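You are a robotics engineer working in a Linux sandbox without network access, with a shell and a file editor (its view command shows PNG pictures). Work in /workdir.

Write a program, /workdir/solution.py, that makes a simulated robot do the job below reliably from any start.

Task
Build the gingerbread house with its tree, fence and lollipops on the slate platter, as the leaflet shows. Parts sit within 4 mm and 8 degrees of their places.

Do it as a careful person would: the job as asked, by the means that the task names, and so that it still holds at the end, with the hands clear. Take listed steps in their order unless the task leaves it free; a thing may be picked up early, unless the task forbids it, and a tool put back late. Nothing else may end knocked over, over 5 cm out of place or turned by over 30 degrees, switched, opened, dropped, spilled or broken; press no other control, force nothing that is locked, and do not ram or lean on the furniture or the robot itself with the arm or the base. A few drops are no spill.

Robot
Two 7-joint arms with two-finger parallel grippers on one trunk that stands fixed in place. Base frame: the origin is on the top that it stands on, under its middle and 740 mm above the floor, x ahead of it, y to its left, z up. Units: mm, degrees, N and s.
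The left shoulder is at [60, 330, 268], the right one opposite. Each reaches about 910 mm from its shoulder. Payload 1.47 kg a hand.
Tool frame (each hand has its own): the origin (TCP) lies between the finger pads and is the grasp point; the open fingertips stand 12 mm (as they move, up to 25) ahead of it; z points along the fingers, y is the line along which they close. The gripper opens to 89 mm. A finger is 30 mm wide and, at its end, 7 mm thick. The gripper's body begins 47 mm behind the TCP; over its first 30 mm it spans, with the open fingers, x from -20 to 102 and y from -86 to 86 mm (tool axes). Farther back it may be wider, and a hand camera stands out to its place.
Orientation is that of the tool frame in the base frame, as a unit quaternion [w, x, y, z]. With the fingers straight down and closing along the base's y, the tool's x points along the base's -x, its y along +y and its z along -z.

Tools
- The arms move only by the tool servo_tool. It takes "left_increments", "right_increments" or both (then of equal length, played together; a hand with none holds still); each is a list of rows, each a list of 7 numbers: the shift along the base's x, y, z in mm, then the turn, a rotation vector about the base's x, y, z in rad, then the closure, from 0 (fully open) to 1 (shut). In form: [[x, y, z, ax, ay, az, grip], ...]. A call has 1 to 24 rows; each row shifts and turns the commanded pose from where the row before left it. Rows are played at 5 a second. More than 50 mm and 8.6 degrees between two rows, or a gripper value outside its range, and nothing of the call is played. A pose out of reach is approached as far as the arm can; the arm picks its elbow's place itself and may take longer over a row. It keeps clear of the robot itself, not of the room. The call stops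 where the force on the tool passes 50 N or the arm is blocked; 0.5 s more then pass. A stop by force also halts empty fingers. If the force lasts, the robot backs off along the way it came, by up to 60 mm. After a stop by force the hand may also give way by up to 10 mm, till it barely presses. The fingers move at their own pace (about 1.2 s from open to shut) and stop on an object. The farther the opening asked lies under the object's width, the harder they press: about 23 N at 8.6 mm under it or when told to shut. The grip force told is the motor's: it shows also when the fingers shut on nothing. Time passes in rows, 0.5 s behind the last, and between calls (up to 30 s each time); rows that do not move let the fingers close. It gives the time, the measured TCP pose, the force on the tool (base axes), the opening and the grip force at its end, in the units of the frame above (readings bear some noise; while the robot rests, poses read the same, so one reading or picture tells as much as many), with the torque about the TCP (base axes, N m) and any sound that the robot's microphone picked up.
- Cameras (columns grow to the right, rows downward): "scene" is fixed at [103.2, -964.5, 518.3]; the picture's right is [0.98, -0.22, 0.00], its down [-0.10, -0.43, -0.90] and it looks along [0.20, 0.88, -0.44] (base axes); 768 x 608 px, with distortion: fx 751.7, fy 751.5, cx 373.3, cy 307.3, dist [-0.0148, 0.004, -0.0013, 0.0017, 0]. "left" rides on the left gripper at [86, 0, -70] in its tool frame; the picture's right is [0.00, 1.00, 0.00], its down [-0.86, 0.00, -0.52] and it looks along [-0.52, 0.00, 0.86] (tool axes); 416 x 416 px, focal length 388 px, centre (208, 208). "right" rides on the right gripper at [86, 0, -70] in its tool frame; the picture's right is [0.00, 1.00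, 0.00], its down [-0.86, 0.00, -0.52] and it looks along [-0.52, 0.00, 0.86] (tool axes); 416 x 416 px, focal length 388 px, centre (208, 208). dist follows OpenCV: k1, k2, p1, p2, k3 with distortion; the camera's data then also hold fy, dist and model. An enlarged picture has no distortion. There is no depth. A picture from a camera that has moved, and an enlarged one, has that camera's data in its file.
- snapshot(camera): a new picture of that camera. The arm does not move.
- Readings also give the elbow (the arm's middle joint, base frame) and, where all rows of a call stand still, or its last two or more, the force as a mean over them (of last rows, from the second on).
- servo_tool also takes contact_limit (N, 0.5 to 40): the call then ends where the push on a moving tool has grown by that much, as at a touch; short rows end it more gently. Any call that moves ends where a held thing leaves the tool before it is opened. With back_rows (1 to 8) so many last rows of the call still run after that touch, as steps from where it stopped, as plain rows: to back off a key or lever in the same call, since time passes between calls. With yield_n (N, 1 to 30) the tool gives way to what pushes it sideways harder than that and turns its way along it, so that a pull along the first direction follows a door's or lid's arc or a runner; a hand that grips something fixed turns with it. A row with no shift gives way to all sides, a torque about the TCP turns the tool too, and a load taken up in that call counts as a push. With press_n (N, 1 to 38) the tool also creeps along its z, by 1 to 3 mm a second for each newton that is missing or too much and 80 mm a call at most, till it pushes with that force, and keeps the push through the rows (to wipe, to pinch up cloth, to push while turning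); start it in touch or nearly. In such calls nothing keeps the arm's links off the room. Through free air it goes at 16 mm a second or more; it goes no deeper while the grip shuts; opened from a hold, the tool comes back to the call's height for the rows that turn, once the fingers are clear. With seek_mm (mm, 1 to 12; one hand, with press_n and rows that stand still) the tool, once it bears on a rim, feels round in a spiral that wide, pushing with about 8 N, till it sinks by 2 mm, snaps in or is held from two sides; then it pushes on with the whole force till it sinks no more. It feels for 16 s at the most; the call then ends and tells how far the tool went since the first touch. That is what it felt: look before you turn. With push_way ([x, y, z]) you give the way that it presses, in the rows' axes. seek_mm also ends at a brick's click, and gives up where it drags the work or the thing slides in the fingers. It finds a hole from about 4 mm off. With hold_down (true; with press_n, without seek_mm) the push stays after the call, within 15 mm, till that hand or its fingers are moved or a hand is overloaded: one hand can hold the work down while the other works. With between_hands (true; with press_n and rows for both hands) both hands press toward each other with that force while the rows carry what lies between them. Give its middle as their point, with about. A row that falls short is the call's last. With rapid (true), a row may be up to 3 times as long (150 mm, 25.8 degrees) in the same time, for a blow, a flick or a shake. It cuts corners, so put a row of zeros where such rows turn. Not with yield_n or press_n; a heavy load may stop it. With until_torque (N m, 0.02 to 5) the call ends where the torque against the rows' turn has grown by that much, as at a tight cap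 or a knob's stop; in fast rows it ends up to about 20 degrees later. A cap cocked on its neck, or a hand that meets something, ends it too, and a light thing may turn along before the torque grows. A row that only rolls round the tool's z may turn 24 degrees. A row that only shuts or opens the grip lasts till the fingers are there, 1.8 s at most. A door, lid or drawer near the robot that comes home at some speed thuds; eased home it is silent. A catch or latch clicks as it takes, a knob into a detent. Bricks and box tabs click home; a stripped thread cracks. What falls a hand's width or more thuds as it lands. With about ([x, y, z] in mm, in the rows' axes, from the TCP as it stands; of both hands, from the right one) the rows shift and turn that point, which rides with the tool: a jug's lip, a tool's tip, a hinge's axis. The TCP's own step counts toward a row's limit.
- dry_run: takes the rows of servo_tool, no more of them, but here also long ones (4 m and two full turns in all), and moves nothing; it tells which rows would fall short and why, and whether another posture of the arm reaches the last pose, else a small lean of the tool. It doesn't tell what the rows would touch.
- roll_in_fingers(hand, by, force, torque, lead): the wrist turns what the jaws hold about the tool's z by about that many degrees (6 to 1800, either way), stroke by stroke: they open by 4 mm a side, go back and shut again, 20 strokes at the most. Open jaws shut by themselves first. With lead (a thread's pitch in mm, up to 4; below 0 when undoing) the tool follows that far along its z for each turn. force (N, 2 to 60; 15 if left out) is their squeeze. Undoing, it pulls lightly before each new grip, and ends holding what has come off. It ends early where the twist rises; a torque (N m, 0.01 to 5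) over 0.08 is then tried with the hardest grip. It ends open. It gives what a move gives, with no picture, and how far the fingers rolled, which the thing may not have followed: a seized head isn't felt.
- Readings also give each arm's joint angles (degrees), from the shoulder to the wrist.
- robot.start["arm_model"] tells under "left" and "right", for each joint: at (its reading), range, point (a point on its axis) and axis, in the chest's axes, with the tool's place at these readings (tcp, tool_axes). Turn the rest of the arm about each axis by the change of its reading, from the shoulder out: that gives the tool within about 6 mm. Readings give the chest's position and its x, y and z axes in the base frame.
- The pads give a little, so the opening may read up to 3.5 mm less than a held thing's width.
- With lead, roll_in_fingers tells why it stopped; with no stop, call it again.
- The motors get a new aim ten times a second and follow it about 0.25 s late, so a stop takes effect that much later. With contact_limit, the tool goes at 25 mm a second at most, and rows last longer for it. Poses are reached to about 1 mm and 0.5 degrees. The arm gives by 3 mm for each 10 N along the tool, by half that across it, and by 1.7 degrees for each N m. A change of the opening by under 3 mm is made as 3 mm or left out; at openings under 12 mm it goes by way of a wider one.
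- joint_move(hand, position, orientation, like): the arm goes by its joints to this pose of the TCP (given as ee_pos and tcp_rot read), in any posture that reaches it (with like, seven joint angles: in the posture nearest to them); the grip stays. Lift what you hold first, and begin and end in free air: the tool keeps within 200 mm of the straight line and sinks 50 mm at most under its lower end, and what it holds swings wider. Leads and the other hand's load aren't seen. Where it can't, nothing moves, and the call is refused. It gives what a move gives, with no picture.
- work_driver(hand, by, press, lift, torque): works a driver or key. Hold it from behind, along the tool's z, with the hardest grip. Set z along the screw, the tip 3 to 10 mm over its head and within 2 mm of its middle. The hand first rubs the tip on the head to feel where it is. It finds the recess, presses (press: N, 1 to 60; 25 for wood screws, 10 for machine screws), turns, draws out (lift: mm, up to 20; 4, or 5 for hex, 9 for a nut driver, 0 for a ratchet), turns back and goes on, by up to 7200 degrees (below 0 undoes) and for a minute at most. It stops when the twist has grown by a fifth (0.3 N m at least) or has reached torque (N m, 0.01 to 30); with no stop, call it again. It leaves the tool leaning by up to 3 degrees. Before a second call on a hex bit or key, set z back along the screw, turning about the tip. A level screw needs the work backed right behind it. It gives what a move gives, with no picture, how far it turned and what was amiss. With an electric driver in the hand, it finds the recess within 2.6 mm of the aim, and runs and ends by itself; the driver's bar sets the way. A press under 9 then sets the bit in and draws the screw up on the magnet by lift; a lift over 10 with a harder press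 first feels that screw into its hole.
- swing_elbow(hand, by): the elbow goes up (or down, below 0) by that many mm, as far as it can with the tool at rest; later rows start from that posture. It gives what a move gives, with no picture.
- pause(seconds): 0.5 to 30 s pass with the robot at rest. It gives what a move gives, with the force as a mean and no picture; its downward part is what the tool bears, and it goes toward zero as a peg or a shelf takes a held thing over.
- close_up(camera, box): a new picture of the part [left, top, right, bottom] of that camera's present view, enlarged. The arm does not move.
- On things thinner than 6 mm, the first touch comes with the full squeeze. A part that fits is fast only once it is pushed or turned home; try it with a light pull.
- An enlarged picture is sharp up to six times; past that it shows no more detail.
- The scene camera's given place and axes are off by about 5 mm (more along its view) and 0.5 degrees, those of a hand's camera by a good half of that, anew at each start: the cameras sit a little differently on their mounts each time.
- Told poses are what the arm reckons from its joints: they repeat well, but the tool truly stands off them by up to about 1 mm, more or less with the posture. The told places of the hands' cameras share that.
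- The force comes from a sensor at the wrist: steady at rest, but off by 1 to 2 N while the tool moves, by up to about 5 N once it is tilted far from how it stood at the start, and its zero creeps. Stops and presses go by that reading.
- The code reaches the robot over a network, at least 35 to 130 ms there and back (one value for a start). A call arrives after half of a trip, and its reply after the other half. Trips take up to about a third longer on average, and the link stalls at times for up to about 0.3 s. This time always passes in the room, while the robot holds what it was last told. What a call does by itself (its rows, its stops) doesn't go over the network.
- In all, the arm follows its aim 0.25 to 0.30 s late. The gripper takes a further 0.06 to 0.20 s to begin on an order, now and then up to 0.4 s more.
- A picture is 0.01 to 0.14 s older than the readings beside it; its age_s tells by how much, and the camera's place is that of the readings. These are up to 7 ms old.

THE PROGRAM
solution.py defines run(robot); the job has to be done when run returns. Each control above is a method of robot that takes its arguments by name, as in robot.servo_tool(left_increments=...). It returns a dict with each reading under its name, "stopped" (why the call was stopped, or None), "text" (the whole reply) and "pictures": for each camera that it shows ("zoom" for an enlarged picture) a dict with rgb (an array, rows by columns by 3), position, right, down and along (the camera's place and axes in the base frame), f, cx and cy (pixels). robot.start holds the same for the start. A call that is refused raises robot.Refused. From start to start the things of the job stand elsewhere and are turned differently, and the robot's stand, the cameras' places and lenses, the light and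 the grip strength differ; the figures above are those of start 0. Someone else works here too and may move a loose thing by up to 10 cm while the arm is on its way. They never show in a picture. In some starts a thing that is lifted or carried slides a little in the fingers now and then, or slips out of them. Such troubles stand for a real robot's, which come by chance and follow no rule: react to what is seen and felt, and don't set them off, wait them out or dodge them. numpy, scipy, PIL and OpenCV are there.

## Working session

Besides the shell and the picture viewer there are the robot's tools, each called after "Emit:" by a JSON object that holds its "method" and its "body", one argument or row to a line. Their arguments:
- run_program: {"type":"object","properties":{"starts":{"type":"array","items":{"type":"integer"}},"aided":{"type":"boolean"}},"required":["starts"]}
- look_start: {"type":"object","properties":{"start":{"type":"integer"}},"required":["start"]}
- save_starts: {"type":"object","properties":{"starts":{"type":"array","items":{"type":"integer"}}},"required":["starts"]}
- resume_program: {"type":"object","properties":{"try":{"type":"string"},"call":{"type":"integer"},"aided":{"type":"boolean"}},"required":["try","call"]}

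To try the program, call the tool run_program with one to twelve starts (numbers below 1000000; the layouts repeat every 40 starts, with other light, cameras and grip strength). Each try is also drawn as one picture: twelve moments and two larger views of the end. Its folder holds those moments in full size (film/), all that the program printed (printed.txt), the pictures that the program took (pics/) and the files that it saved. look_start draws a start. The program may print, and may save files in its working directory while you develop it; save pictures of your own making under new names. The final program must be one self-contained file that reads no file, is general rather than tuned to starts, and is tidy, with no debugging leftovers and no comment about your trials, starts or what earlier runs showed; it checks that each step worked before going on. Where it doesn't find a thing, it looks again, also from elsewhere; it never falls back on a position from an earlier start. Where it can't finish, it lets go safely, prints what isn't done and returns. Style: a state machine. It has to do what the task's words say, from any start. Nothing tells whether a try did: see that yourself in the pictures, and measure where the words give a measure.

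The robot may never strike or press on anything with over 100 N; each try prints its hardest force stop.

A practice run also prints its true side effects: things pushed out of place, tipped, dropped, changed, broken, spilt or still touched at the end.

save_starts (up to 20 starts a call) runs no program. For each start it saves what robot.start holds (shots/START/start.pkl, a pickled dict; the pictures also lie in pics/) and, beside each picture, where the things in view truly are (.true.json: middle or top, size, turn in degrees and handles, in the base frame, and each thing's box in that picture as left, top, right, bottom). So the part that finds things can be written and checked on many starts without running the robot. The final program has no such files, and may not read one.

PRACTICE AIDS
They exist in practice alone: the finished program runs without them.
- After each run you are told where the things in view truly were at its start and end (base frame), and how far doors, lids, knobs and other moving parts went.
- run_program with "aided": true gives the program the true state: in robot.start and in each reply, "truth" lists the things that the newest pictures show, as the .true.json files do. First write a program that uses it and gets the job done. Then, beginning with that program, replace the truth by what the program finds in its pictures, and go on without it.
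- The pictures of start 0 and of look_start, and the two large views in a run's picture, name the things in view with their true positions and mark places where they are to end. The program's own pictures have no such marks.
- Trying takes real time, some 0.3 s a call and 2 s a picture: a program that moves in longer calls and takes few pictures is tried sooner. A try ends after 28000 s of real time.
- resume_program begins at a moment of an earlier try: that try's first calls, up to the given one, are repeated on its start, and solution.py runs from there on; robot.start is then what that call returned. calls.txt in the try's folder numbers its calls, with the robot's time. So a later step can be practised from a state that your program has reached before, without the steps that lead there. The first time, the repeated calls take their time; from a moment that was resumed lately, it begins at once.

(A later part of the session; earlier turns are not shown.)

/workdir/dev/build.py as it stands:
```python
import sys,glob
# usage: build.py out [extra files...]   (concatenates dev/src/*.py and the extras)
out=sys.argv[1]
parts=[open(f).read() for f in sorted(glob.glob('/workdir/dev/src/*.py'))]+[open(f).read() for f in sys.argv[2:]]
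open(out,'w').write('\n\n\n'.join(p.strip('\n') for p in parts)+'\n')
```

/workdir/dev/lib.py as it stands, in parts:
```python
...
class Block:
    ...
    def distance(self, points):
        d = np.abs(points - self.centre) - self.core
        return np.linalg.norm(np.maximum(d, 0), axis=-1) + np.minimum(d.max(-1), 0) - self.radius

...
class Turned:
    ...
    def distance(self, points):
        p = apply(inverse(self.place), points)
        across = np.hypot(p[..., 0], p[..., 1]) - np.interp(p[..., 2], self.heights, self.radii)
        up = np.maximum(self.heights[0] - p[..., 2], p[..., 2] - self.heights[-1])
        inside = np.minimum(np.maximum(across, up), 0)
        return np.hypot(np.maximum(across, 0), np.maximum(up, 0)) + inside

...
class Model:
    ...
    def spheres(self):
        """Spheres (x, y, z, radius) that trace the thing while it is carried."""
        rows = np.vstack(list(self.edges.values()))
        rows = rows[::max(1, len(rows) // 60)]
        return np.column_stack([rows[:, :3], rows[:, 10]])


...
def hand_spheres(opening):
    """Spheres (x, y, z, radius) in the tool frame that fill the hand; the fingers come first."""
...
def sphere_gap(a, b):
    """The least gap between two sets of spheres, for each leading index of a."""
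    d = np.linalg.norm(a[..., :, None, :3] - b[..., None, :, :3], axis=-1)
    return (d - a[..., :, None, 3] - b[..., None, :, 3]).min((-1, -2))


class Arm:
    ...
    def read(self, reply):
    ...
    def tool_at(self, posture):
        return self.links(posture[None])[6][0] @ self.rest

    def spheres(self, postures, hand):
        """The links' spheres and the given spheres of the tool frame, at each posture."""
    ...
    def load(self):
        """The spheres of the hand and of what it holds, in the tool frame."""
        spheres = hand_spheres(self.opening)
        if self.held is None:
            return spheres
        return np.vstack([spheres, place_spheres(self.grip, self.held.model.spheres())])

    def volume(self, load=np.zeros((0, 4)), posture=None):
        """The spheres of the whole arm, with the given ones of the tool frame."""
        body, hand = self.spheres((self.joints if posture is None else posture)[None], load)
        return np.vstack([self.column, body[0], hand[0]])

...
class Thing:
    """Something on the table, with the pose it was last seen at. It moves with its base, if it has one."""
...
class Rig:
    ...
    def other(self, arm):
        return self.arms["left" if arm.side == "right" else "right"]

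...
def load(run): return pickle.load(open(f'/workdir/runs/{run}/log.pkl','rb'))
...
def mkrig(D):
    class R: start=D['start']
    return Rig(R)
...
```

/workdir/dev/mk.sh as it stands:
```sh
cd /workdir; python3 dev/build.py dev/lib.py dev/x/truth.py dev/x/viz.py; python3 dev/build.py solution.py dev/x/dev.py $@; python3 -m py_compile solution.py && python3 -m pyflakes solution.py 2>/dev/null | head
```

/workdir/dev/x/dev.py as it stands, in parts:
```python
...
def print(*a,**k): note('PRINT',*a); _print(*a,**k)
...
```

```bash
cd /workdir/dev; cat src/03_arm.py src/06_view.py
```

```text
# ----------------------------------------------------------------------------- the arms

FULL_OPENING = 89.0
POINTING_DOWN = turn(Y, 180)
CAMERA_MOUNT = shift(86, 0, -70) @ turn(Y, -31.2) @ turn(Z, 90)


def tip_reach(opening):
    """How far the fingertips stand ahead of the TCP."""
    return np.sqrt(55.0 ** 2 - (opening / 2 - 8.5) ** 2) - 30.05


def hand_spheres(opening):
    """Spheres (x, y, z, radius) in the tool frame that fill the hand; the fingers come first."""
    half, tip = opening / 2, tip_reach(opening)
    rows = []
    for s in (-1, 1):
        rows += [(x, s * (half + 3.5), tip - z, 3.5) for x in (-11.5, -4, 4, 11.5) for z in (3.5, 10.5)]
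        rows += [(x, s * (half + 6.5), tip - z, 6.5) for x in (-8.5, 0, 8.5) for z in (18, 28, 38)]
    for s in (-1, 1):
        rows += [(x, s * (half + y), tip - z, 8) for x in (-7, 7) for y, z in ((10, 45), (24, 60))]
        rows += [(0, s * (0.8 * half + 43), -45 - 0.4 * half, 12)]
        rows += [(0, s * 27, -67, 26), (0, s * 22, -100, 31), (0, s * 12, -132, 38)]
    rows += [(0, 0, -67, 26), (0, 0, -170, 43), (0, 0, -210, 43), (0, 0, -250, 45)]
    rows += [(-46, 0, -103, 25), (62, 0, -107, 10), (93, 0, -82, 23)]
    return np.array(rows, float)


FINGER_SPHERES = 34


def place_spheres(pose, spheres):
    return np.column_stack([apply(pose, spheres[:, :3]), spheres[:, 3]])


def sphere_gap(a, b):
    """The least gap between two sets of spheres, for each leading index of a."""
    d = np.linalg.norm(a[..., :, None, :3] - b[..., None, :, :3], axis=-1)
    return (d - a[..., :, None, 3] - b[..., None, :, 3]).min((-1, -2))


class Arm:
    """Kinematics and state of one arm."""

    def __init__(self, start, side):
        model = start["arm_model"][side]
        chest = frame(np.array(start["chest axes"]).T, start["chest position"])
        self.side = side
        self.zero = np.array(model["at"], float)
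        self.limits = np.array(model["range"], float)
        self.limits[1, 0] = -75            # the upper arm is not to lean far back
        self.limits[5, 0] = 8              # nor the wrist to straighten and flip over
        self.points = apply(chest, model["point"])
        self.axes = unit(np.array(model["axis"]) @ chest[:3, :3].T)
        self.rest = chest @ frame(Rotation.from_matrix(np.array(model["tool_axes"]).T).as_matrix(), model["tcp"])
        self.shoulder = self.points[0]
        shoulder, _, top, elbow, wrist = self.points[:5]
        back = self.axes[4] * np.sign(dot(self.axes[4], elbow - wrist))
        self.body = [(1, shoulder + s * 40 * self.axes[1], 54) for s in (-1, 1)]
        self.body += [(2, shoulder + (top - shoulder) * k, 56) for k in (0.25, 0.5, 0.75)]
        self.body += [(2, elbow + s * 35 * self.axes[3], 54) for s in (-1, 1)]
        self.body += [(3, wrist + back * d, r) for d, r in ((310, 52), (240, 50), (170, 46), (100, 46))]
        self.body += [(4, wrist + s * 25 * self.axes[5], 46) for s in (-1, 1)]
        self.column = np.array([(*shoulder[:2], z, 54) for z in range(0, 270, 30)], float)
        self.correction = np.eye(4)        # the true camera in the frame of the told one
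        self.calibrated = False
        self.closure = 0.0
        self.shunned = []                  # postures that led to trouble
        self.held = None                   # the thing in the fingers
        self.grip = None                   # and its pose in the tool frame
        self.read(start)

    def read(self, reply):
        w, x, y, z = reply[self.side + "_tcp_rot"]
        self.tool = frame(Rotation.from_quat([x, y, z, w]).as_matrix(), reply[self.side + "_ee_pos"])
        self.joints = np.array(reply[self.side + "_joint angles"], float)
        self.opening = float(np.clip(reply[self.side + "_width"], 0, FULL_OPENING))
        self.squeeze = reply[self.side + "_finger_force"]
        if self.held is not None:
            self.held.pose = self.tool @ self.grip

    def hold(self, thing):
        """Notes that a thing is in the fingers, at its present pose."""
        thing.ride(None)
        self.held, self.grip = thing, inverse(self.tool) @ thing.pose

    def pads(self):
        """The tool's axes between the ends of the finger pads."""
        return self.tool @ shift(z=tip_reach(self.opening) - 8)

    def links(self, postures):
        """How each of the seven links is displaced from the model's posture."""
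        pose, out = np.tile(np.eye(4), (len(postures), 1, 1)), []
        for i in range(7):
            step = np.tile(np.eye(4), (len(postures), 1, 1))
            step[:, :3, :3] = spin(self.axes[i], np.radians(postures[:, i] - self.zero[i]))
            step[:, :3, 3] = self.points[i] - step[:, :3, :3] @ self.points[i]
            pose = pose @ step
            out.append(pose)
        return out

    def tool_at(self, posture):
        return self.links(posture[None])[6][0] @ self.rest

    def spheres(self, postures, hand):
        """The links' spheres and the given spheres of the tool frame, at each posture."""
        links = self.links(postures)
        body = np.stack([links[i] @ np.append(p, 1) for i, p, _ in self.body], axis=1)
        body[..., 3] = [r for _, _, r in self.body]
        tools = links[6] @ self.rest
        centres = hand[:, :3] @ tools[:, :3, :3].transpose(0, 2, 1) + tools[:, None, :3, 3]
        radii = np.broadcast_to(hand[:, 3:], (len(postures), len(hand), 1))
        return body, np.concatenate([centres, radii], axis=-1)

    def load(self):
        """The spheres of the hand and of what it holds, in the tool frame."""
        spheres = hand_spheres(self.opening)
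        if self.held is None:
            return spheres
        return np.vstack([spheres, place_spheres(self.grip, self.held.model.spheres())])

    def volume(self, load=np.zeros((0, 4)), posture=None):
        """The spheres of the whole arm, with the given ones of the tool frame."""
        body, hand = self.spheres((self.joints if posture is None else posture)[None], load)
        return np.vstack([self.column, body[0], hand[0]])

    def postures(self, tool):
        """All postures that reach a tool pose, for last-joint angles a degree apart."""
        a, s, w0, e0 = self.axes, self.shoulder, self.points[4], self.points[3]
        last = np.arange(self.limits[6, 0] + 5, self.limits[6, 1] - 4)
        whole = tool @ inverse(self.rest)
        wrist_turn = whole[:3, :3] @ spin(a[6], -np.radians(last - self.zero[6]))
        reach = wrist_turn @ (w0 - self.points[6]) + apply(whole, self.points[6]) - s
        upper, fore = s - e0, w0 - e0
        cosine = (dot(upper, upper) + dot(fore, fore) - dot(reach, reach)) \
            / (2 * np.linalg.norm(upper) * np.linalg.norm(fore))
        inner = angle_about(a[3], upper, fore)
        bend = np.sign(inner) * np.arccos(np.clip(cosine, -1, 1)) - inner
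        elbow_turn = spin(a[3], bend)
        u0, f0 = unit(elbow_turn @ fore - upper), elbow_turn @ a[4]
        u, sixth = unit(reach), wrist_turn @ a[5]
        cone = dot(u0, f0)[:, None]
        across = sixth - dot(sixth, u)[:, None] * u
        share = -cone * dot(sixth, u)[:, None] / np.maximum(np.linalg.norm(across, axis=1, keepdims=True), 1e-9)
        remainder = 1 - cone ** 2 - share ** 2
        possible = (np.abs(cosine) < 0.96) & (remainder[:, 0] > 0)

        def basis(first, second):
            third = unit(np.cross(first, second))
            return np.stack([first, np.cross(third, first), third], axis=-1)

        found = []
        for side, flip in itertools.product((-1, 1), repeat=2):
            f = cone * u + share * unit(across) + side * np.sqrt(np.abs(remainder)) * np.cross(u, unit(across))
            arm_turn = basis(u, f) @ basis(u0, f0).transpose(0, 2, 1)
            third = arm_turn @ a[2]
            second = flip * unit(np.cross(a[0], third))
            first = angle_about(a[0], a[1], second)
            change = [first, angle_about(second, spin(a[0], first) @ a[2], third),
                      angle_about(third, second, arm_turn @ a[1]), bend,
                      angle_about(f, arm_turn @ elbow_turn @ a[5], sixth),
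                      angle_about(sixth, f, wrist_turn @ a[6]) - angle_about(a[5], a[4], a[6])]
            q = np.column_stack([np.degrees(change).T + self.zero[:6], last])
            middle = self.limits.mean(1)
            found.append(((q - middle + 180) % 360 - 180 + middle)[possible])
        q = np.vstack(found)
        return q[((q > self.limits[:, 0] + 3) & (q < self.limits[:, 1] - 3)).all(1)]

    def follow(self, posture, tool):
        """The posture that the arm comes to from this one at a nearby tool pose, or None."""
        for _ in range(12):
            links = np.array(self.links(posture[None]))[:, 0]
            now = links[6] @ self.rest
            error = np.concatenate([(tool - now)[:3, 3] / 300, rotation_vector(now, tool)])
            if np.abs(error).max() < 1e-3:
                return posture if (np.abs(posture - self.limits.mean(1)) < np.ptp(self.limits, axis=1) / 2 - 2).all() else None
            axes = dot(links[:, :3, :3], self.axes[:, None])
            points = dot(links[:, :3, :3], self.points[:, None]) + links[:, :3, 3]
            effect = np.hstack([np.cross(axes, now[:3, 3] - points) / 300, axes])
            step = effect @ np.linalg.solve(effect.T @ effect + 2e-3 * np.eye(6), error)
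            posture = posture + np.degrees(step) * min(1, 0.3 / np.abs(step).max())
        return None

    def awkwardness(self, q):
        """Small for an arm with its elbow up and its joints well within their ranges."""
        spare = np.minimum(q - self.limits[:, 0], self.limits[:, 1] - q)
        spare[:, 3] = np.minimum(2 * spare[:, 3], q[:, 3] - 35)
        return ((np.maximum(25 - spare, 0) / 15) ** 2).sum(1) + (q[:, 2] / 70) ** 2 + (q[:, 4] / 110) ** 2 \
            + (q[:, 1] * np.sin(np.radians(q[:, 2])) / 35) ** 2

    def reluctance(self, q):
        """The cost of postures: their awkwardness, and more near those that led to trouble."""
        return self.awkwardness(q) + sum(4.0 * (np.abs(q - posture).max(1) < 12) for posture in self.shunned)


# ----------------------------------------------------------------------------- views

PICTURE_SIZE = 416
FOCAL_LENGTH = 388.0


def camera_pose(picture):
    axes = np.column_stack([picture["right"], picture["down"], picture["along"]])
    return frame(Rotation.from_matrix(axes).as_matrix(), picture["position"])


def aiming(target, distance, azimuth, elevation):
    """The tool pose whose camera looks at a target, heading along azimuth and down by elevation."""
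    looking_ahead = frame(np.column_stack([Y, Z, X]))
    camera = shift(*target) @ turn(Z, azimuth) @ turn(Y, elevation) @ shift(-distance) @ looking_ahead
    return camera @ inverse(CAMERA_MOUNT)


class View:
    """A picture, the pose of its camera and the parts of the robot that may hide things in it."""

    def __init__(self, picture, arm, arms):
        self.rgb = cv2.GaussianBlur(picture["rgb"].astype(np.float32), (0, 0), 0.5)
        self.f, self.centre = picture["f"], np.array([picture["cx"], picture["cy"]]) - 0.5
        self.shades = np.array(shades(self.rgb))
        self.table = np.median(self.shades[:, ::4, ::4], axis=(1, 2))
        self.arm = arm
        self.robot = np.vstack([a.volume(hand_spheres(a.opening)[FINGER_SPHERES:]) for a in arms])
        self.fingers = [finger for a in arms for finger in fingers(a.tool, a.opening)]
        self.told = camera_pose(picture)
        self.pose = self.told @ arm.correction

    def project(self, points):
        p = apply(inverse(self.pose), points)
        return self.centre + self.f * p[..., :2] / np.maximum(p[..., 2:], 1.0)

    def colours(self, points):
        """The picture's colours at points, given in rows and columns."""
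        return cv2.remap(self.rgb, self.project(points).astype(np.float32), None, cv2.INTER_LINEAR,
                         borderMode=cv2.BORDER_REPLICATE)

    def frames(self, pixels, border=3):
        return ((pixels > border) & (pixels < PICTURE_SIZE - 1 - border)).all(-1)


def strikes(origins, ways, lengths, things):
    """Which rays run into one of the things."""
    struck = np.zeros(len(origins), bool)
    for thing in things:
        p, d = apply(inverse(thing.pose), origins), ways @ thing.pose[:3, :3]
        ends = (np.array([thing.model.low, thing.model.high])[:, None] - p) / np.where(np.abs(d) < 1e-6, 1e-6, d)
        first, last = np.maximum(ends.min(0).max(1), 1.0), np.minimum(ends.max(0).min(1), lengths)
        rays = np.flatnonzero((first < last) & ~struck)
        if len(rays):
            t = np.linspace(first[rays], last[rays], min(int((last - first)[rays].max() / 2.5) + 3, 40))
            struck[rays] = (thing.model.distance(p[rays] + t[..., None] * d[rays]) < -0.45).any(0)
    return struck


def hidden(eye, points, things, robot):
    """Which points the things or the robot's spheres hide from an eye."""
    ways, lengths = unit(eye - points), np.linalg.norm(eye - points, axis=1)
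    robot = robot[np.linalg.norm(robot[:, :3] - eye, axis=1) > robot[:, 3] + 5]
    offsets = robot[:, :3] - points[:, None]
    along = np.clip(dot(offsets, ways[:, None]), 0, lengths[:, None])
    behind = (np.linalg.norm(offsets - along[..., None] * ways[:, None], axis=-1) < robot[:, 3]).any(1)
    return behind | strikes(points, ways, lengths, things)


def plan_view(arm, points, options, things, others, screens):
    """The cost and posture of the (cost, tool pose) option that best shows the points past the screening spheres."""
    load, best = arm.load(), (np.inf, None)
    for cost, tool in sorted(options, key=lambda option: option[0]):
        if cost >= best[0]:
            break
        hand = place_spheres(tool, load)
        if room_gap(hand, things).min() < TRAVEL_MARGIN or sphere_gap(hand, others) < TRAVEL_MARGIN:
            continue
        eye = (tool @ CAMERA_MOUNT)[:3, 3]
        cost += 6 * hidden(eye, points, things, np.vstack([hand, screens])).mean()
        postures = arm.postures(tool)[::3] if cost < best[0] else []
        if len(postures):
            costs = cost + 0.3 * arm.reluctance(postures) + np.abs(postures - arm.joints).sum(1) / 600
            postures, costs = postures[np.argsort(costs)[:30]], np.sort(costs)[:30]
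            free = np.flatnonzero(arm_gap(arm, postures, load, things, others) > 10)
            if len(free) and costs[free[0]] < best[0] - 0.05 and plan_route(arm, postures[free[0]], things, others):
                best = costs[free[0]], postures[free[0]]
    return best
```

```bash
cd /workdir/dev; sh mk.sh; cat x/viz.py | head -80; ls ../runs | tail -40; grep -h REFUSED ../runs/025_start*/notes.txt | cut -c12- | sort | uniq -c | sort -rn | head
```

```text
import pickle,time,glob,sys
np.set_printoptions(precision=2,suppress=True,linewidth=170)
def load(run): return pickle.load(open(f'/workdir/runs/{run}/log.pkl','rb'))
def mkview(D,i,rig):
    l=D['log'][i]
    for s,a in rig.arms.items(): a.tool,a.joints,a.opening,a.held=l['tools'][s],l['joints'][s],l['openings'][s],None
    arm=rig.arms[l['side']]
    v=View(l['picture'],arm,rig.arms.values()); v.name=l['name']; v.i=i
    return v
def mkrig(D):
    class R: start=D['start']
    return Rig(R)
def draw(view,show,things,scale=2,label=''):
    im=cv2.resize(np.clip(view.rgb,0,255).astype(np.uint8)[:,:,::-1],None,fx=scale,fy=scale,interpolation=cv2.INTER_CUBIC)
    for t in show:
        for c in t.model.edges:
            p,n=open_outline(view,t,c,things)
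            if not len(p): continue
            o,s,px=edge_offsets(view,c,p,n,1.5)
            for q,oo,ss in zip(view.project(p),o,s):
                col=(0,255,0) if ss>0.2 and abs(oo)<0.5+0.6*px else (0,200,255) if ss>0.2 else (255,0,255)
                cv2.circle(im,tuple(np.round(((q+0.5)*scale-0.5)*16).astype(int)),16,col,-1,cv2.LINE_AA,4)
    cv2.putText(im,label,(3,14),0,0.5,(255,255,0),1)
    return im
def sheet(ims,c,f='/workdir/dev/m1.png'):
    ims=list(ims)
    while len(ims)%c: ims.append(np.zeros_like(ims[0]))
    cv2.imwrite(f,np.vstack([np.hstack(ims[i:i+c]) for i in range(0,len(ims),c)]))
def err(a,b):
    d=inverse(a)@b
    return np.concatenate([d[:3,3],np.degrees(Rotation.from_matrix(d[:3,:3]).as_rotvec())])
008_start2
008_start26
008_start29
008_start3
008_start8
009_start0
009_start3
010_start0
010_start1
010_start10
010_start12
010_start2
010_start3
010_start4
010_start5
011_start0
011_start3
011_start5
011_start6
012_start10
013_start10
014_start10
015_start10
016_start10
017_start10
018_start10
019_start0
019_start10
019_start3
019_start4
020_start10
021_start10
022_start0
023_start0
024_start0
025_start1
025_start10
025_start2
025_start4
026_start4
     34 EFUSED joint_move it found no way there; nothing moved
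```

```bash
cd /workdir/dev; cat src/09_plan.py
```

```text
# ----------------------------------------------------------------------------- grasps

APPROACH = 70.0
STANDOFF = 15.0
FLIPS = [np.eye(4), turn(Z, 180)]


class Grasp:
    """A pose of the shut tool in a part's frame, and the part's width between the fingers."""

    def __init__(self, tool, width, cost=0.0, clearance=12.0):
        self.tool, self.width, self.cost = tool, width, cost
        self.opening = min(width + clearance, FULL_OPENING)


def pinch(tips, width):
    """The tool pose whose fingertips' middle has the given pose."""
    return tips @ shift(z=-tip_reach(width))


def grasps(thing):
    """The usual ways to take a part so that it can be put in its place."""
    if thing.kind == "roof":
        return [Grasp(pinch(turn(Y, a) @ shift(y=4.5 + abs(lean) / 3.9) @ turn(X, 90) @ turn(Y, lean), 16), 16,
                      0.1 * (a % 90 > 0) + abs(lean) / 8, 16)
                for a in range(0, 360, 30) for lean in (0, -12, 12, -22, 22)]
    if thing.kind == "candy stick":
        return [Grasp(pinch(turn(Y, 90) @ shift(z=3.0 - abs(lean) / 8) @ turn(Y, lean) @ turn(X, roll) @ flip, 12), 12,
                      abs(lean) / 12 + abs(roll) / 8)
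                for lean in (0, -20, 20) for roll in (0, -10, 10) for flip in FLIPS]
    if thing.kind == "lollipop":
        found = []
        sides = likenesses(thing.kind)[::3] if thing.pose[2, 2] > 0.5 else [np.eye(4)]
        for side, lean, flip in itertools.product(sides, (0, 22, 30, 38, 46), FLIPS):
            tips = side @ turn(Y, 100 + lean) @ shift(lean / 4.6, 0, 6.0 - lean / 30)
            found.append(Grasp(pinch(tips @ flip, 19), 2 * BALL_RADIUS, (lean / 46) ** 2, 15))
        return found
    return face_grasps(thing, [0], [0], (22, 17, 14))


def face_grasps(thing, leans=range(-45, 46, 15), offsets=range(-42, 43, 14), depths=(22, 16)):
    """Grasps by a biscuit's faces, from above it or leaning in its plane, beside its middle by the offsets."""
    body, found = thing.model.filling("biscuit", 1500), []
    area = np.prod((thing.model.high - thing.model.low)[::2]) / len(body)
    for lean, offset, depth in itertools.product(leans, offsets, depths):
        way = shift(z=thing.model.high[2] / 2) @ turn(Y, 180 + lean) @ shift(offset)
        across, _, along = apply(inverse(way), body).T
        along = along[np.abs(across) < 15]
        if len(along) and (along < along.min() + depth).sum() * area > 140:
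            cost = (22 - depth) / 12 + abs(lean) / 30 + abs(offset) / 25
            found += [Grasp(pinch(way @ shift(z=along.min() + depth) @ flip, 6), 6, cost) for flip in FLIPS]
    return found


def edge_grasps(thing):
    """Grasps by opposite edges of a biscuit, from the face that is up."""
    corners = np.insert(thing.model.solids[0].outline, 1, 0, axis=1)
    rim = np.vstack([[a, *along_line(a, b, 1.0)] for a, b in zip(corners, np.roll(corners, -1, axis=0))])
    middle, found = thing.model.filling("biscuit", 500).mean(0) * Z, []
    for angle, offset in itertools.product(range(0, 360, 18), range(-60, 61, 6)):
        way = shift(*middle) @ turn(Y, angle) @ turn(X, np.copysign(90, thing.pose[2, 1])) @ shift(offset)
        across, along, _ = apply(inverse(way), rim).T
        between, beside = np.abs(across) < 14.5, np.abs(across) < 17.5
        if between.sum() < 20:
            continue
        low, high = along[between].min(), along[between].max()
        touches = [across[between & (np.abs(along - end) < 0.4)] for end in (low, high)]
        first, last = max(map(min, touches)), min(map(max, touches))
        steepness = max(low - along[beside].min(), along[beside].max() - high)
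        if 20 < high - low < 78 and last - first > -3 and steepness < 1.4:
            lever = max(first + offset, -last - offset, 0)
            for depth in (6.0, 2.2, 1.0):
                tips = way @ shift(0, (low + high) / 2, depth)
                cost = lever / 15 + ramp(last - first, 12, 0) + ramp(depth, 3, 1)
                found.append(Grasp(pinch(tips, high - low), high - low, cost, 10))
    return found


def loose_grasps(thing):
    """The ways to take a part that is only to be handed over or laid down elsewhere."""
    found = []
    if "biscuit" in thing.model.edges:
        return edge_grasps(thing) + face_grasps(thing, range(0, 360, 30), depths=[16])
    if thing.kind == "lollipop":
        leans = [(0, 0), (0, 9), (15, 3.3), (15, 9), (30, 6.5), (30, 9.5), (42, 9.5)]
        for azimuth, (lean, offset), side, roll in itertools.product(range(0, 360, 15), leans, (-1, 1), (0, -12, 12)):
            tips = shift(*thing.pose[:3, 3]) @ turn(Z, azimuth) @ turn(Y, 180 + side * lean) @ turn(X, roll) \
                @ shift(-side * offset, 0, 6.0 - lean / 30 - abs(roll) / 7)
            cost = abs(dot(tips[:3, 1], thing.pose[:3, 2])) + offset / 10 + abs(roll) / 8
            found.append(Grasp(inverse(thing.pose) @ pinch(tips, 19), 2 * BALL_RADIUS, cost, 10))
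        return found
    if thing.kind == "candy stick":
        for end, lean, roll, flip in itertools.product((-56, 56), (0, -25, 25), (0, -22, 22, -34, 34), FLIPS):
            tips = turn(Y, 90) @ shift(x=end * 47 / 56) @ turn(X, roll) @ turn(Y, lean) @ shift(end * 9 / 56, 0, 3.0) @ flip
            found.append(Grasp(pinch(tips, 12), 12, 2 + abs(lean) / 20 + abs(roll) / 20, 8))
    return grasps(thing) + found


def likenesses(kind):
    """The turns that leave a part as it is."""
    if kind == "roof":
        return [np.eye(4), turn(Y, 180)]
    if kind == "candy stick":
        return [np.eye(4), turn(X, 180)]
    return [turn(Z, a) for a in range(0, 360, 20 if kind == "lollipop" else 180)]


def misfit(thing, goal):
    """By how many mm and degrees a part is off a goal."""
    distance = np.linalg.norm(thing.middle - Thing(thing.kind, goal).middle)
    if thing.kind == "lollipop":
        return distance, angle_between(thing.pose[:3, 2], goal[:3, 2])
    if thing.kind == "candy stick":
        return distance, min(angle_between(thing.pose[:3, 2], s * goal[:3, 2]) for s in (-1, 1))
    return distance, min(gap(thing.pose, goal @ likeness)[1] for likeness in likenesses(thing.kind))


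def in_place(part, goal):
    distance, angle = misfit(part, goal)
    return distance < 3.3 and angle < 7


# ----------------------------------------------------------------------------- plans

MEETING_SPOTS = list(itertools.product((250, 330, 410), (-240, -120, 0, 120), (140, 190)))


class Landing:
    """A pose on a base (or on the table) to which a part is let down from a height."""

    def __init__(self, kind, pose, height, base=None, cost=0.0):
        self.ghost, self.height, self.cost = Thing(kind, pose, base), height, cost

    @property
    def way(self):
        return -self.ghost.pose[:3, 1] if self.ghost.kind == "roof" and self.ghost.base else -Z

    def above(self, height):
        return moved(self.ghost.pose, -height * self.way)


class Transfer:
    """One arm's plan to take a part and let it down at a landing, or to hold it up for the next Transfer."""

    def __init__(self, cost, arm, part, grasp, landing, pick_posture, place_posture, then=None):
        self.cost, self.arm, self.part, self.grasp, self.landing = cost, arm, part, grasp, landing
        self.pick_posture, self.place_posture, self.then = pick_posture, place_posture, then


def lean_cost(tool):
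    lean = angle_between(tool[:3, 2], -Z)
    return (lean / 50) ** 2 if lean < 70 else np.inf


def plan_pick(rig, arm, part, grasp, things):
    """The cost of taking a part and the posture to begin at, or None."""
    if rig.holder and rig.holder.held is part:
        return (0.0, None) if arm.held is part else None
    tool = part.pose @ grasp.tool
    return plan_reach(arm, [tool @ shift(z=-APPROACH), tool], grasp.opening, things, rig.other_volume(arm, True))


def plan_place(rig, arm, grasp, landing, things):
    """The cost of letting a part down and the posture to begin at, or None."""
    tools = [landing.above(height) @ grasp.tool for height in (landing.height + STANDOFF, 0)]
    return plan_reach(arm, tools, grasp.width + 8, things, rig.other_volume(arm, True))


def plan_transfer(rig, part, options, landings, things):
    """The cheapest Transfer of a part, with one of the grasps, to one of the landings; or None."""
    rest = [t for t in things if t is not part]
    best, limit = None, np.inf
    for grasp, arm in itertools.product(sorted(options, key=lambda g: g.cost), rig.arms.values()):
        costs = [grasp.cost + landing.cost + lean_cost(landing.ghost.pose @ grasp.tool) for landing in landings]
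        pick = min(costs, default=np.inf) < limit and plan_pick(rig, arm, part, grasp, things)
        for landing, cost in zip(landings, costs):
            place = pick and cost + pick[0] < limit and plan_place(rig, arm, grasp, landing, rest)
            if place and cost + pick[0] + place[0] < limit:
                best = Transfer(cost + pick[0] + place[0], arm, part, grasp, landing, pick[1], place[1])
                limit = best.cost - 0.05
    return best


def plan_relay(rig, part, options, spots, landings, things):
    """The cheapest Transfer of a part to a spot on the table from which it can go to a landing; or None."""
    rest, stops = [t for t in things if t is not part], []
    for spot, degrees in itertools.product(spots, range(0, 360, 60)):
        pose = shift(*spot) @ turn(Z, degrees) @ lying(part.kind)
        ghost = Thing(part.kind, pose)
        onward = plan_transfer(rig, ghost, grasps(ghost), landings, rest + [ghost])
        if onward:
            stops.append(Landing(part.kind, pose, 12, cost=onward.cost))
    return plan_transfer(rig, part, options, sorted(stops, key=lambda stop: stop.cost)[:12], things)


def plan_rest(rig, arm, spots, things):
    """The cheapest Transfer that puts what a hand holds on the table, just as it hangs; or None."""
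    hanging = POINTING_DOWN @ arm.grip
    part, hand = place_spheres(hanging, arm.held.model.spheres()), place_spheres(POINTING_DOWN, hand_spheres(arm.opening))
    low = min((part[:, 2] - part[:, 3]).min(), (hand[:, 2] - hand[:, 3]).min() - 1)
    stops = [Landing(arm.held.kind, shift(*spot, -low) @ turn(Z, degrees) @ hanging, 12)
             for spot, degrees in itertools.product(spots, range(0, 360, 60))]
    return plan_transfer(rig, arm.held, [present_grasp(arm)], stops, things)


def present_grasp(arm):
    return Grasp(inverse(arm.grip), arm.opening + 0.4)


def hands_gap(given, taken):
    """The least gap between two hands at a part while one comes and the other goes, and while either is away."""
    giver, taker = (np.array([place_spheres(grasp.tool @ shift(z=-back), hand_spheres(grasp.opening))
                              for back in (0, 15, 35, APPROACH)]) for grasp in (given, taken))
    gaps = np.array([sphere_gap(taker, giver[0]), sphere_gap(giver, taker[0])])
    return gaps.min(), gaps[:, -1].min()


def plan_meeting(rig, giver, part, given, taken, things):
    """The cheapest (cost, part's pose, giver's posture, taker's posture) for a hand-over in the air, or None."""
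    taker, best = rig.other(giver), (np.inf,)
    upright = inverse(z_along(-given.tool[:3, 2] - taken.tool[:3, 2], (given.tool + taken.tool)[:3, 3] / 2))
    outward = bearing(giver.shoulder - taker.shoulder) - bearing(-(upright @ given.tool)[:3, 2])
    for spot, degrees in itertools.product(MEETING_SPOTS, (0, -35, 35)):
        pose = shift(*spot) @ turn(Z, outward + degrees) @ upright
        below = np.insert(apply(pose, part.model.spheres()[::4, :3])[:, :2], 2, 20, axis=1)
        cost = spot[2] / 100 + 2 * ramp(min(thing.distance(below).min() for thing in things), 60, 0)
        if cost > best[0] or room_gap(place_spheres(pose, part.model.spheres()), things).min() < 30:
            continue
        give, take = ([pose @ grasp.tool @ shift(z=-APPROACH), pose @ grasp.tool] for grasp in (given, taken))
        offer = plan_reach(giver, give[::-1], given.opening, things, rig.other_volume(giver, True))
        fetch = offer and cost + offer[0] < best[0] \
            and plan_reach(taker, take, taken.opening, things, giver.volume(posture=offer[1]))
        if fetch and cost + offer[0] + fetch[0] < best[0]:
            best = cost + offer[0] + fetch[0], pose, offer[1], fetch[1]
    return best if len(best) > 1 else None


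def plan_handover(rig, part, options, landings, things):
    """The cheapest Transfer of a biscuit, with one of the grasps, to the other hand and so to a landing; or None."""
    rest, pairs = [t for t in things if t is not part], []
    for giver in rig.arms.values():
        taker = rig.other(giver)
        picks = [(grasp, plan_pick(rig, giver, part, grasp, things)) for grasp in options]
        picks = sorted([(grasp.cost + pick[0], grasp, pick[1]) for grasp, pick in picks if pick], key=lambda p: p[0])
        for taken in (grasps(part) if part.kind == "roof" else face_grasps(part, depths=[20])) if picks else []:
            fitting = []
            for cost, given, posture in picks[:40]:
                near, apart = hands_gap(given, taken)
                if near > 8 and apart > 46:
                    fitting.append((cost + 2 * ramp(near, 25, 8), given, posture))
            places = [(plan_place(rig, taker, taken, landing, rest), landing) for landing in landings if fitting]
            for (place, landing), (cost, given, posture) in itertools.product(places, fitting):
                if place:
                    onward = Transfer(taken.cost + place[0], taker, part, taken, landing, None, place[1])
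                    pairs.append(Transfer(cost + onward.cost, giver, part, given, None, posture, None, onward))
    for plan in sorted(pairs, key=lambda pair: pair.cost)[:25]:
        meeting = plan_meeting(rig, plan.arm, part, plan.grasp, plan.then.grasp, rest)
        if meeting:
            _, pose, plan.place_posture, plan.then.pick_posture = meeting
            plan.landing = Landing(part.kind, pose, 0)
            return plan
    return None
```

```bash
cd /workdir/dev; cat > t13.py <<'E'
from lib import *
import os
rows=[]
for run in sorted(os.listdir('/workdir/runs')):
    if run<'019': continue
    try: D=load(run)
    except Exception as e: continue
    if 'arm_model' not in D['start']: continue
    rig=mkrig(D); last=D['start']
    for i,(n,a,r) in enumerate(D['calls']):
        if n=='joint_move':
            for arm in rig.arms.values(): arm.read(last)
            arm=rig.arms[a['hand']]; q0=arm.joints; q1=np.array(a['like'])
            qs=np.linspace(q0,q1,25); body,hand=arm.spheres(qs,hand_spheres(arm.opening)); oth=rig.other(arm).volume(hand_spheres(rig.other(arm).opening))
            root=np.concatenate([np.tile(arm.column,(len(qs),1,1)),body[:,:4]],axis=1)
            tips=np.array([arm.tool_at(q)[:3,3] for q in qs])
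            ast=np.linalg.norm(tips-np.linspace(tips[0],tips[-1],25),axis=1).max()
            trunk=Thing('trunk',np.eye(4))
            f=[sphere_gap(hand,oth).min(),sphere_gap(body,oth).min(),sphere_gap(hand,root).min(),sphere_gap(body[:,10:],root).min(),(trunk.distance(hand[...,:3])-hand[...,3]).min(),(hand[...,2]-hand[...,3]).min(),ast,min(tips[0,2],tips[-1,2])-tips[:,2].min(),np.abs(q1-q0).max()]
            rows.append((isinstance(r,str),run,i,a['hand'],f,q0,q1, sphere_gap(hand[-1],oth), sphere_gap(hand[0],oth)))
        if not isinstance(r,str) and 'left_ee_pos' in r: last=r
np.set_printoptions(precision=0,suppress=True,linewidth=220)
print(len(rows), 'hand-oth body-oth hand-root wrist-root trunk floor astray dip dq')
for r in rows:
    if r[0]: print(r[1],r[2],r[3][0],np.array(r[4]),r[6],'%.0f %.0f'%(r[7],r[8]))
ok=np.array([r[4] for r in rows if not r[0]])
for p in (0,1,5,50,95,100): print(p,np.percentile(ok,p,axis=0))
E
python3 t13.py
```

```text
1733 hand-oth body-oth hand-root wrist-root trunk floor astray dip dq
019_start0 242 r [435. 472.  99. 114. 288. 104.  96.   0.  63.] [  14.   -9.    5.  149.   55.   42. -115.] 435 590
019_start0 243 r [435. 472.  99. 114. 288. 104.  96.   0.  63.] [  14.   -9.    5.  149.   55.   42. -115.] 435 590
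019_start0 244 r [590. 477.  99. 114. 332. 105.  23.   0.  39.] [ 25. -14. -31. 147.  82.  18. -82.] 681 590
019_start10 261 r [396. 344.  35. 100. 153.  78. 157.   0. 102.] [ -46.  -35.   53.  160. -143.  -50.   59.] 401 588
019_start10 263 r [396. 344.  35. 100. 153.  78.  31.   0.  40.] [ -46.  -35.   53.  160. -143.  -50.   59.] 401 457
019_start10 265 r [401. 323.  35.  56. 153.  78.  65.   0.  52.] [ -46.  -35.   53.  160. -143.  -50.   59.] 401 559
019_start10 268 r [401. 334.  35. 100. 153.  79.  28.   0.  37.] [ -46.  -35.   53.  160. -143.  -50.   59.] 401 612
019_start10 287 r [444. 331.  35.  98. 188.  78.  50.   0.  26.] [ -47.  -35.   52.  161. -142.  -50. -123.] 445 444
019_start10 288 r [444. 331.  35.  98. 188.  78.  50.   0.  26.] [ -47.  -35.   52.  161. -142.  -50. -123.] 445 444
019_start10 290 r [445. 288.  35.  60. 188.  78.  49.   0.  37.] [ -47.  -35.   52.  161. -142.  -50. -123.] 445 536
019_start10 299 r [436. 402.  39.  98. 185.  38.  95.   0.  91.] [-10. -14.  21. 149. -61.  16. -33.] 473 447
019_start10 300 r [436. 402.  39.  98. 185.  38.  95.   0.  91.] [-10. -14.  21. 149. -61.  16. -33.] 473 447
019_start10 303 r [432. 422.  61.  88. 188.  47. 111.   0.  93.] [  3. -28.  10. 127. -29.  33. -26.] 463 435
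019_start10 306 r [319. 360. 261. 206. 136. 336.  93.   0.  44.] [ -74.  -17.   33.  123. -102.  -16.  -62.] 714 319
019_start10 575 r [591. 453. 100.  57. 328.  22.  10.   0. 165.] [ -25.  -22.   -2.  173.   74.   51. -141.] 594 641
019_start10 576 r [591. 453. 100.  57. 328.  22.  10.   0. 165.] [ -25.  -22.   -2.  173.   74.   51. -141.] 594 641
019_start3 174 r [ 60. 104.  11. 151.  48. 200.   9.   0.  22.] [ 70. -22.  10. 146. -23. 121. -16.] 118 79
019_start3 251 l [ 67.  84. 403. 249. 173.  38.  60.   0. 205.] [  49.   29.   -0.   58.  -19.   66. -115.] 284 67
019_start3 539 r [570. 354.  33.  92. 288.  73. 119.   0.  73.] [ -88.  -37.   53.  162. -141.  -49.  -98.] 570 680
019_start3 540 r [570. 354.  33.  92. 288.  73. 119.   0.  73.] [ -88.  -37.   53.  162. -141.  -49.  -98.] 570 680
019_start3 542 r [606. 362.   6.  50. 326.  54.  66.   0.  54.] [-105.  -46.   43.  171. -135.  -29.  -87.] 606 724
019_start3 545 r [570. 356.  33.  92. 288.  73.  34.   0.  19.] [ -88.  -37.   53.  162. -141.  -49.  -98.] 570 699
019_start3 587 r [571. 354.  33.  92. 289.  73. 119.   0.  71.] [ -88.  -36.   53.  162. -141.  -49.   82.] 571 680
019_start3 588 r [571. 354.  33.  92. 289.  73. 119.   0.  71.] [ -88.  -36.   53.  162. -141.  -49.   82.] 571 680
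019_start3 590 r [606. 364.   6.  50. 326.  53.  65.   0.  58.] [-105.  -46.   43.  171. -135.  -29.   90.] 606 724
019_start3 593 r [571. 358.  33.  92. 289.  73.  34.   0.  24.] [ -88.  -36.   53.  162. -141.  -49.   82.] 571 700
019_start3 635 r [570. 356.  31.  92. 295.  73. 119.   0.  73.] [ -88.  -36.   53.  162. -141.  -49.  112.] 570 680
019_start3 636 r [570. 356.  31.  92. 295.  73. 119.   0.  73.] [ -88.  -36.   53.  162. -141.  -49.  112.] 570 680
019_start3 638 r [606. 365.   6.  50. 326.  53.  66.   0.  71.] [-105.  -46.   43.  171. -135.  -29.  120.] 606 725
019_start3 641 r [570. 359.  31.  92. 295.  73.  35.   0.  25.] [ -88.  -36.   53.  162. -141.  -49.  112.] 570 700
019_start3 683 r [543. 355.  32.  92. 290.  73. 118.   0.  71.] [ -88.  -36.   53.  162. -141.  -49.   52.] 543 680
019_start3 684 r [543. 355.  32.  92. 290.  73. 118.   0.  71.] [ -88.  -36.   53.  162. -141.  -49.   52.] 543 680
019_start3 686 r [606. 365.   6.  50. 326.  53.  65.   0.  52.] [-105.  -46.   43.  171. -135.  -29.   60.] 606 724
019_start3 689 r [543. 358.  32.  92. 290.  73.  34.   0.  23.] [ -88.  -36.   53.  162. -141.  -49.   52.] 543 700
019_start3 731 r [570. 356.  32.  92. 300.  73. 119.   0.  73.] [ -88.  -36.   53.  162. -141.  -49. -128.] 570 680
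019_start3 732 r [570. 356.  32.  92. 300.  73. 119.   0.  73.] [ -88.  -36.   53.  162. -141.  -49. -128.] 570 680
019_start3 734 r [606. 364.   6.  50. 326.  53.  67.   0.  55.] [-105.  -46.   43.  171. -135.  -29. -117.] 606 724
019_start3 737 r [570. 359.  32.  92. 300.  73.  34.   0.  21.] [ -88.  -36.   53.  162. -141.  -49. -128.] 570 699
019_start3 779 r [570. 355.   4.  92. 295.  73. 118.   0.  72.] [ -88.  -36.   53.  162. -141.  -49.  -69.] 570 680
019_start3 780 r [570. 355.   4.  92. 295.  73. 118.   0.  72.] [ -88.  -36.   53.  162. -141.  -49.  -69.] 570 680
019_start3 782 r [606. 363.   6.  50. 326.  53.  66.   0.  53.] [-105.  -46.   43.  171. -135.  -29.  -58.] 606 723
019_start3 785 r [570. 358.   4.  92. 295.  73.  34.   0.  20.] [ -88.  -36.   53.  162. -141.  -49.  -69.] 570 700
019_start3 827 r [571. 354.  33.  92. 289.  73. 119.   0.  73.] [ -88.  -36.   53.  162. -141.  -49.  -98.] 571 679
019_start3 828 r [571. 354.  33.  92. 289.  73. 119.   0.  73.] [ -88.  -36.   53.  162. -141.  -49.  -98.] 571 679
019_start3 830 r [606. 362.   6.  50. 326.  53.  67.   0.  55.] [-105.  -46.   43.  171. -135.  -29.  -87.] 606 723
019_start3 833 r [571. 357.  33.  92. 289.  73.  34.   0.  20.] [ -88.  -36.   53.  162. -141.  -49.  -98.] 571 699
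019_start3 875 r [571. 355.  33.  92. 289.  73. 119.   0.  72.] [ -88.  -36.   53.  162. -141.  -49.   82.] 571 681
019_start3 876 r [571. 355.  33.  92. 289.  73. 119.   0.  72.] [ -88.  -36.   53.  162. -141.  -49.   82.] 571 681
019_start3 878 r [606. 365.   6.  50. 326.  53.  65.   0.  58.] [-105.  -46.   44.  171. -135.  -29.   90.] 606 725
019_start3 881 r [571. 358.  33.  92. 289.  73.  34.   0.  23.] [ -88.  -36.   53.  162. -141.  -49.   82.] 571 700
019_start4 153 r [50. 61.  4. 65. 90. 62. 34.  0. 57.] [ -4. -28.  -3. 171. -13.  79.  16.] 168 72
019_start4 237 r [431. 395.  84. 105. 220.  95.  77.   0.  70.] [ 21. -11.  -2. 152.  55.  41. -24.] 456 431
019_start4 238 r [431. 395.  84. 105. 220.  95.  77.   0.  70.] [ 21. -11.  -2. 152.  55.  41. -24.] 456 431
019_start4 239 r [431. 395.  84. 105. 220.  95.  23.   0.  38.] [ 48. -15. -30. 149.  85.  19. -77.] 510 431
019_start4 242 r [715. 472. 150. 142. 436. 217.  44.   0.  38.] [  7. -22. -24. 149.  87. -16. -66.] 715 736
019_start4 244 r [719. 472. 150. 141. 438. 209.  44.   0.  36.] [ 18. -22. -34. 150.  85. -18. -64.] 719 736
019_start4 245 r [719. 472. 150. 141. 438. 209.  44.   0.  36.] [ 18. -22. -34. 150.  85. -18. -64.] 719 736
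019_start4 248 r [221. 435. 192. 157. 170. 282. 106.   0.  60.] [ 96. -42. -39. 138.  74.  31.   5.] 221 662
019_start4 249 r [606. 481. 178. 149. 390. 202.  14.   0.  39.] [ 36. -18. -34. 147. 112.  23. -57.] 606 662
019_start4 251 r [456. 448. 192. 138. 280. 104.  89.   0.  62.] [-10. -13.  28. 151.  60.  46. -28.] 456 665
019_start4 252 r [456. 448. 192. 138. 280. 104.  89.   0.  62.] [-10. -13.  28. 151.  60.  46. -28.] 456 665
019_start4 253 r [665. 473. 192. 156. 392. 283.  25.   0.  38.] [ 10. -18. -20. 138.  69.  23. -49.] 699 665
019_start4 254 r [609. 475. 187. 149. 392. 226.   9.   0.  41.] [ 19. -18. -18. 146. 115.  26. -59.] 609 665
019_start4 256 r [456. 483. 192. 131. 280. 104.  76.   0.  53.] [ 65. -17. -45. 153.  41.  33. -14.] 456 665
019_start4 257 r [456. 483. 192. 131. 280. 104.  76.   0.  53.] [ 65. -17. -45. 153.  41.  33. -14.] 456 665
019_start4 258 r [665. 479. 192. 156. 392. 268.  20.   0.  35.] [ 31. -19. -40. 138.  63.  19. -46.] 712 665
019_start4 259 r [607. 483. 176. 148. 392. 198.  14.   0.  37.] [ 40. -20. -39. 147. 109.  22. -55.] 607 665
019_start4 261 r [456. 415. 192. 140. 280. 104. 101.   0.  83.] [-32. -17.  49. 150.  65.  52. -31.] 456 665
019_start4 262 r [456. 415. 192. 140. 280. 104. 101.   0.  83.] [-32. -17.  49. 150.  65.  52. -31.] 456 665
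019_start4 263 r [665. 473. 192. 156. 392. 283.  27.   0.  40.] [  4. -19. -14. 137.  70.  25. -50.] 694 665
025_start1 231 l [ 48.  54. 436. 277. 229.  38.  53.   0. 195.] [  50.   27.   -0.   62.  -20.   61. -107.] 271 48
025_start1 232 l [ 48.  54. 436. 277. 224.  38.  17.   0. 182.] [ 69.  32.   2.  78. -20.  69. -94.] 67 48
025_start1 234 l [ 38.  92. 440. 278. 188. 132.  27.   1. 142.] [  74.   33.    0.   83.  -14.   64. -116.] 39 312
025_start1 436 l [ 73.  34. 380. 281. 210. 186.   8.   0.  23.] [ 16.  48.  80.  81. -49.  97.  -8.] 73 96
025_start1 437 l [ 73.  34. 380. 281. 210. 186.   8.   0.  23.] [ 16.  48.  80.  81. -49.  97.  -8.] 73 96
025_start1 439 l [ 73.  36. 364. 281. 211. 170.  24.   0.  24.] [ 16.  48.  80.  81. -49.  97.  -8.] 73 122
025_start1 441 l [ 73.  36. 380. 281. 211. 216.  76.   0.  71.] [ 16.  48.  80.  81. -49.  97.  -8.] 73 212
025_start4 230 l [ 61.  71. 415. 257. 176.  39.  55.   0. 180.] [  51.   29.   -1.   58.  -16.   71. -113.] 276 61
025_start4 649 l [ 75.  38. 363. 242. 220. 127.  11.   0.  55.] [ 39.  45.  39.  73. -29. 101.  -2.] 82 97
025_start4 650 l [ 75.  38. 363. 242. 220. 127.  11.   0.  55.] [ 39.  45.  39.  73. -29. 101.  -2.] 82 97
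025_start4 652 l [ 67.  38. 330. 270. 220. 127.  35.   0.  37.] [ 39.  45.  39.  73. -29. 101.  -2.] 82 184
025_start4 661 l [ 81.  38. 370. 290. 220. 127.  16.   0.  26.] [ 39.  45.  39.  73. -29. 101.  -2.] 81 88
025_start4 921 l [ 60.  38. 270. 195. 184. 266.  39.   0. 156.] [ 67.  35.   8.  57.  -9.  96. -32.] 83 107
025_start4 922 l [ 60.  38. 270. 195. 184. 266.  39.   0. 156.] [ 67.  35.   8.  57.  -9.  96. -32.] 83 107
025_start4 926 l [ 53.  36. 367. 295. 219. 216.  12.   0. 110.] [ 66.  33.   8.  68.  -9.  87. -31.] 76 139
025_start4 1327 r [ 86.  36. 362. 247. 155. 216.   2.   0.  12.] [ 54.   9.  12. 103.  -7.  76. -32.] 91 86
025_start4 1328 r [ 86.  36. 362. 247. 155. 216.   2.   0.  12.] [ 54.   9.  12. 103.  -7.  76. -32.] 91 86
025_start4 1330 r [ 90.  36. 365. 247. 155. 216.  24.   0.  27.] [ 54.   9.  12. 103.  -7.  76. -32.] 90 260
025_start4 1332 r [ 73.  36. 360. 247. 155. 216.   9.   0.  29.] [ 54.   9.  12. 103.  -7.  76. -32.] 90 84
025_start4 1522 l [ 56.  42. 367. 236. 220. 120.  19.   0.  45.] [ 33.  49.  49.  72. -35. 103.   2.] 85 56
025_start4 1523 l [ 56.  42. 367. 236. 220. 120.  19.   0.  45.] [ 33.  49.  49.  72. -35. 103.   2.] 85 56
025_start4 1525 l [ 75.  42. 338. 267. 220. 120.  25.   0.  26.] [ 33.  49.  49.  72. -35. 103.   2.] 85 157
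025_start4 1555 l [ 72.  41. 365. 242. 221. 119.   8.   0.  56.] [ 42.  43.  33.  73. -25.  99.  -4.] 85 99
025_start4 1556 l [ 72.  41. 365. 242. 221. 119.   8.   0.  56.] [ 42.  43.  33.  73. -25.  99.  -4.] 85 99
025_start4 1564 l [ 85.  41. 372. 290. 221. 119.   3.   0.  16.] [ 42.  43.  33.  73. -25.  99.  -4.] 86 97
025_start4 1572 l [ 85.  42. 373. 290. 221. 119.  16.   0.  26.] [ 42.  43.  33.  73. -25.  99.  -4.] 85 101
025_start4 1573 l [ 78.  41. 357. 279. 174. 119.  34.   0.  35.] [ 26.  54.  68.  82. -52. 106.  -3.] 78 101
025_start4 1574 l [ 78.  41. 357. 279. 174. 119.  34.   0.  35.] [ 26.  54.  68.  82. -52. 106.  -3.] 78 101
025_start4 1576 l [ 78.  41. 357. 279. 174. 119.  23.   0.  33.] [ 26.  54.  68.  82. -52. 106.  -3.] 79 175
025_start4 1578 l [ 79.  41. 357. 279. 174. 119.  73.   0.  73.] [ 26.  54.  68.  82. -52. 106.  -3.] 79 158
025_start4 1622 l [113.  34. 367. 250. 198. 133.   4.   0.  22.] [ 46.  21.  17.  98. -10.  76. -13.] 126 113
025_start4 1623 l [113.  34. 367. 250. 198. 133.   4.   0.  22.] [ 46.  21.  17.  98. -10.  76. -13.] 126 113
025_start4 1625 l [ 62.  38. 371. 256. 123. 147.  20.   0.  31.] [ 46.  21.  17.  98. -10.  76. -13.] 126 62
025_start4 1627 l [102.  37. 328. 256.  89. 147.  30.   0.  53.] [ 46.  21.  17.  98. -10.  76. -13.] 126 102
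0 [ 8.  8. 10. 43. 10. 21.  0.  0.  2.]
1 [48. 35. 26. 65. 39. 37.  0.  0.  4.]
5 [ 55.  48.  69. 102.  48.  67.   1.   0.   9.]
50 [236. 278. 247. 197. 235. 206.  25.   0.  62.]
95 [709. 467. 370. 279. 438. 362.  91.   3. 220.]
100 [809. 498. 458. 308. 585. 528. 173.  23. 321.]
```

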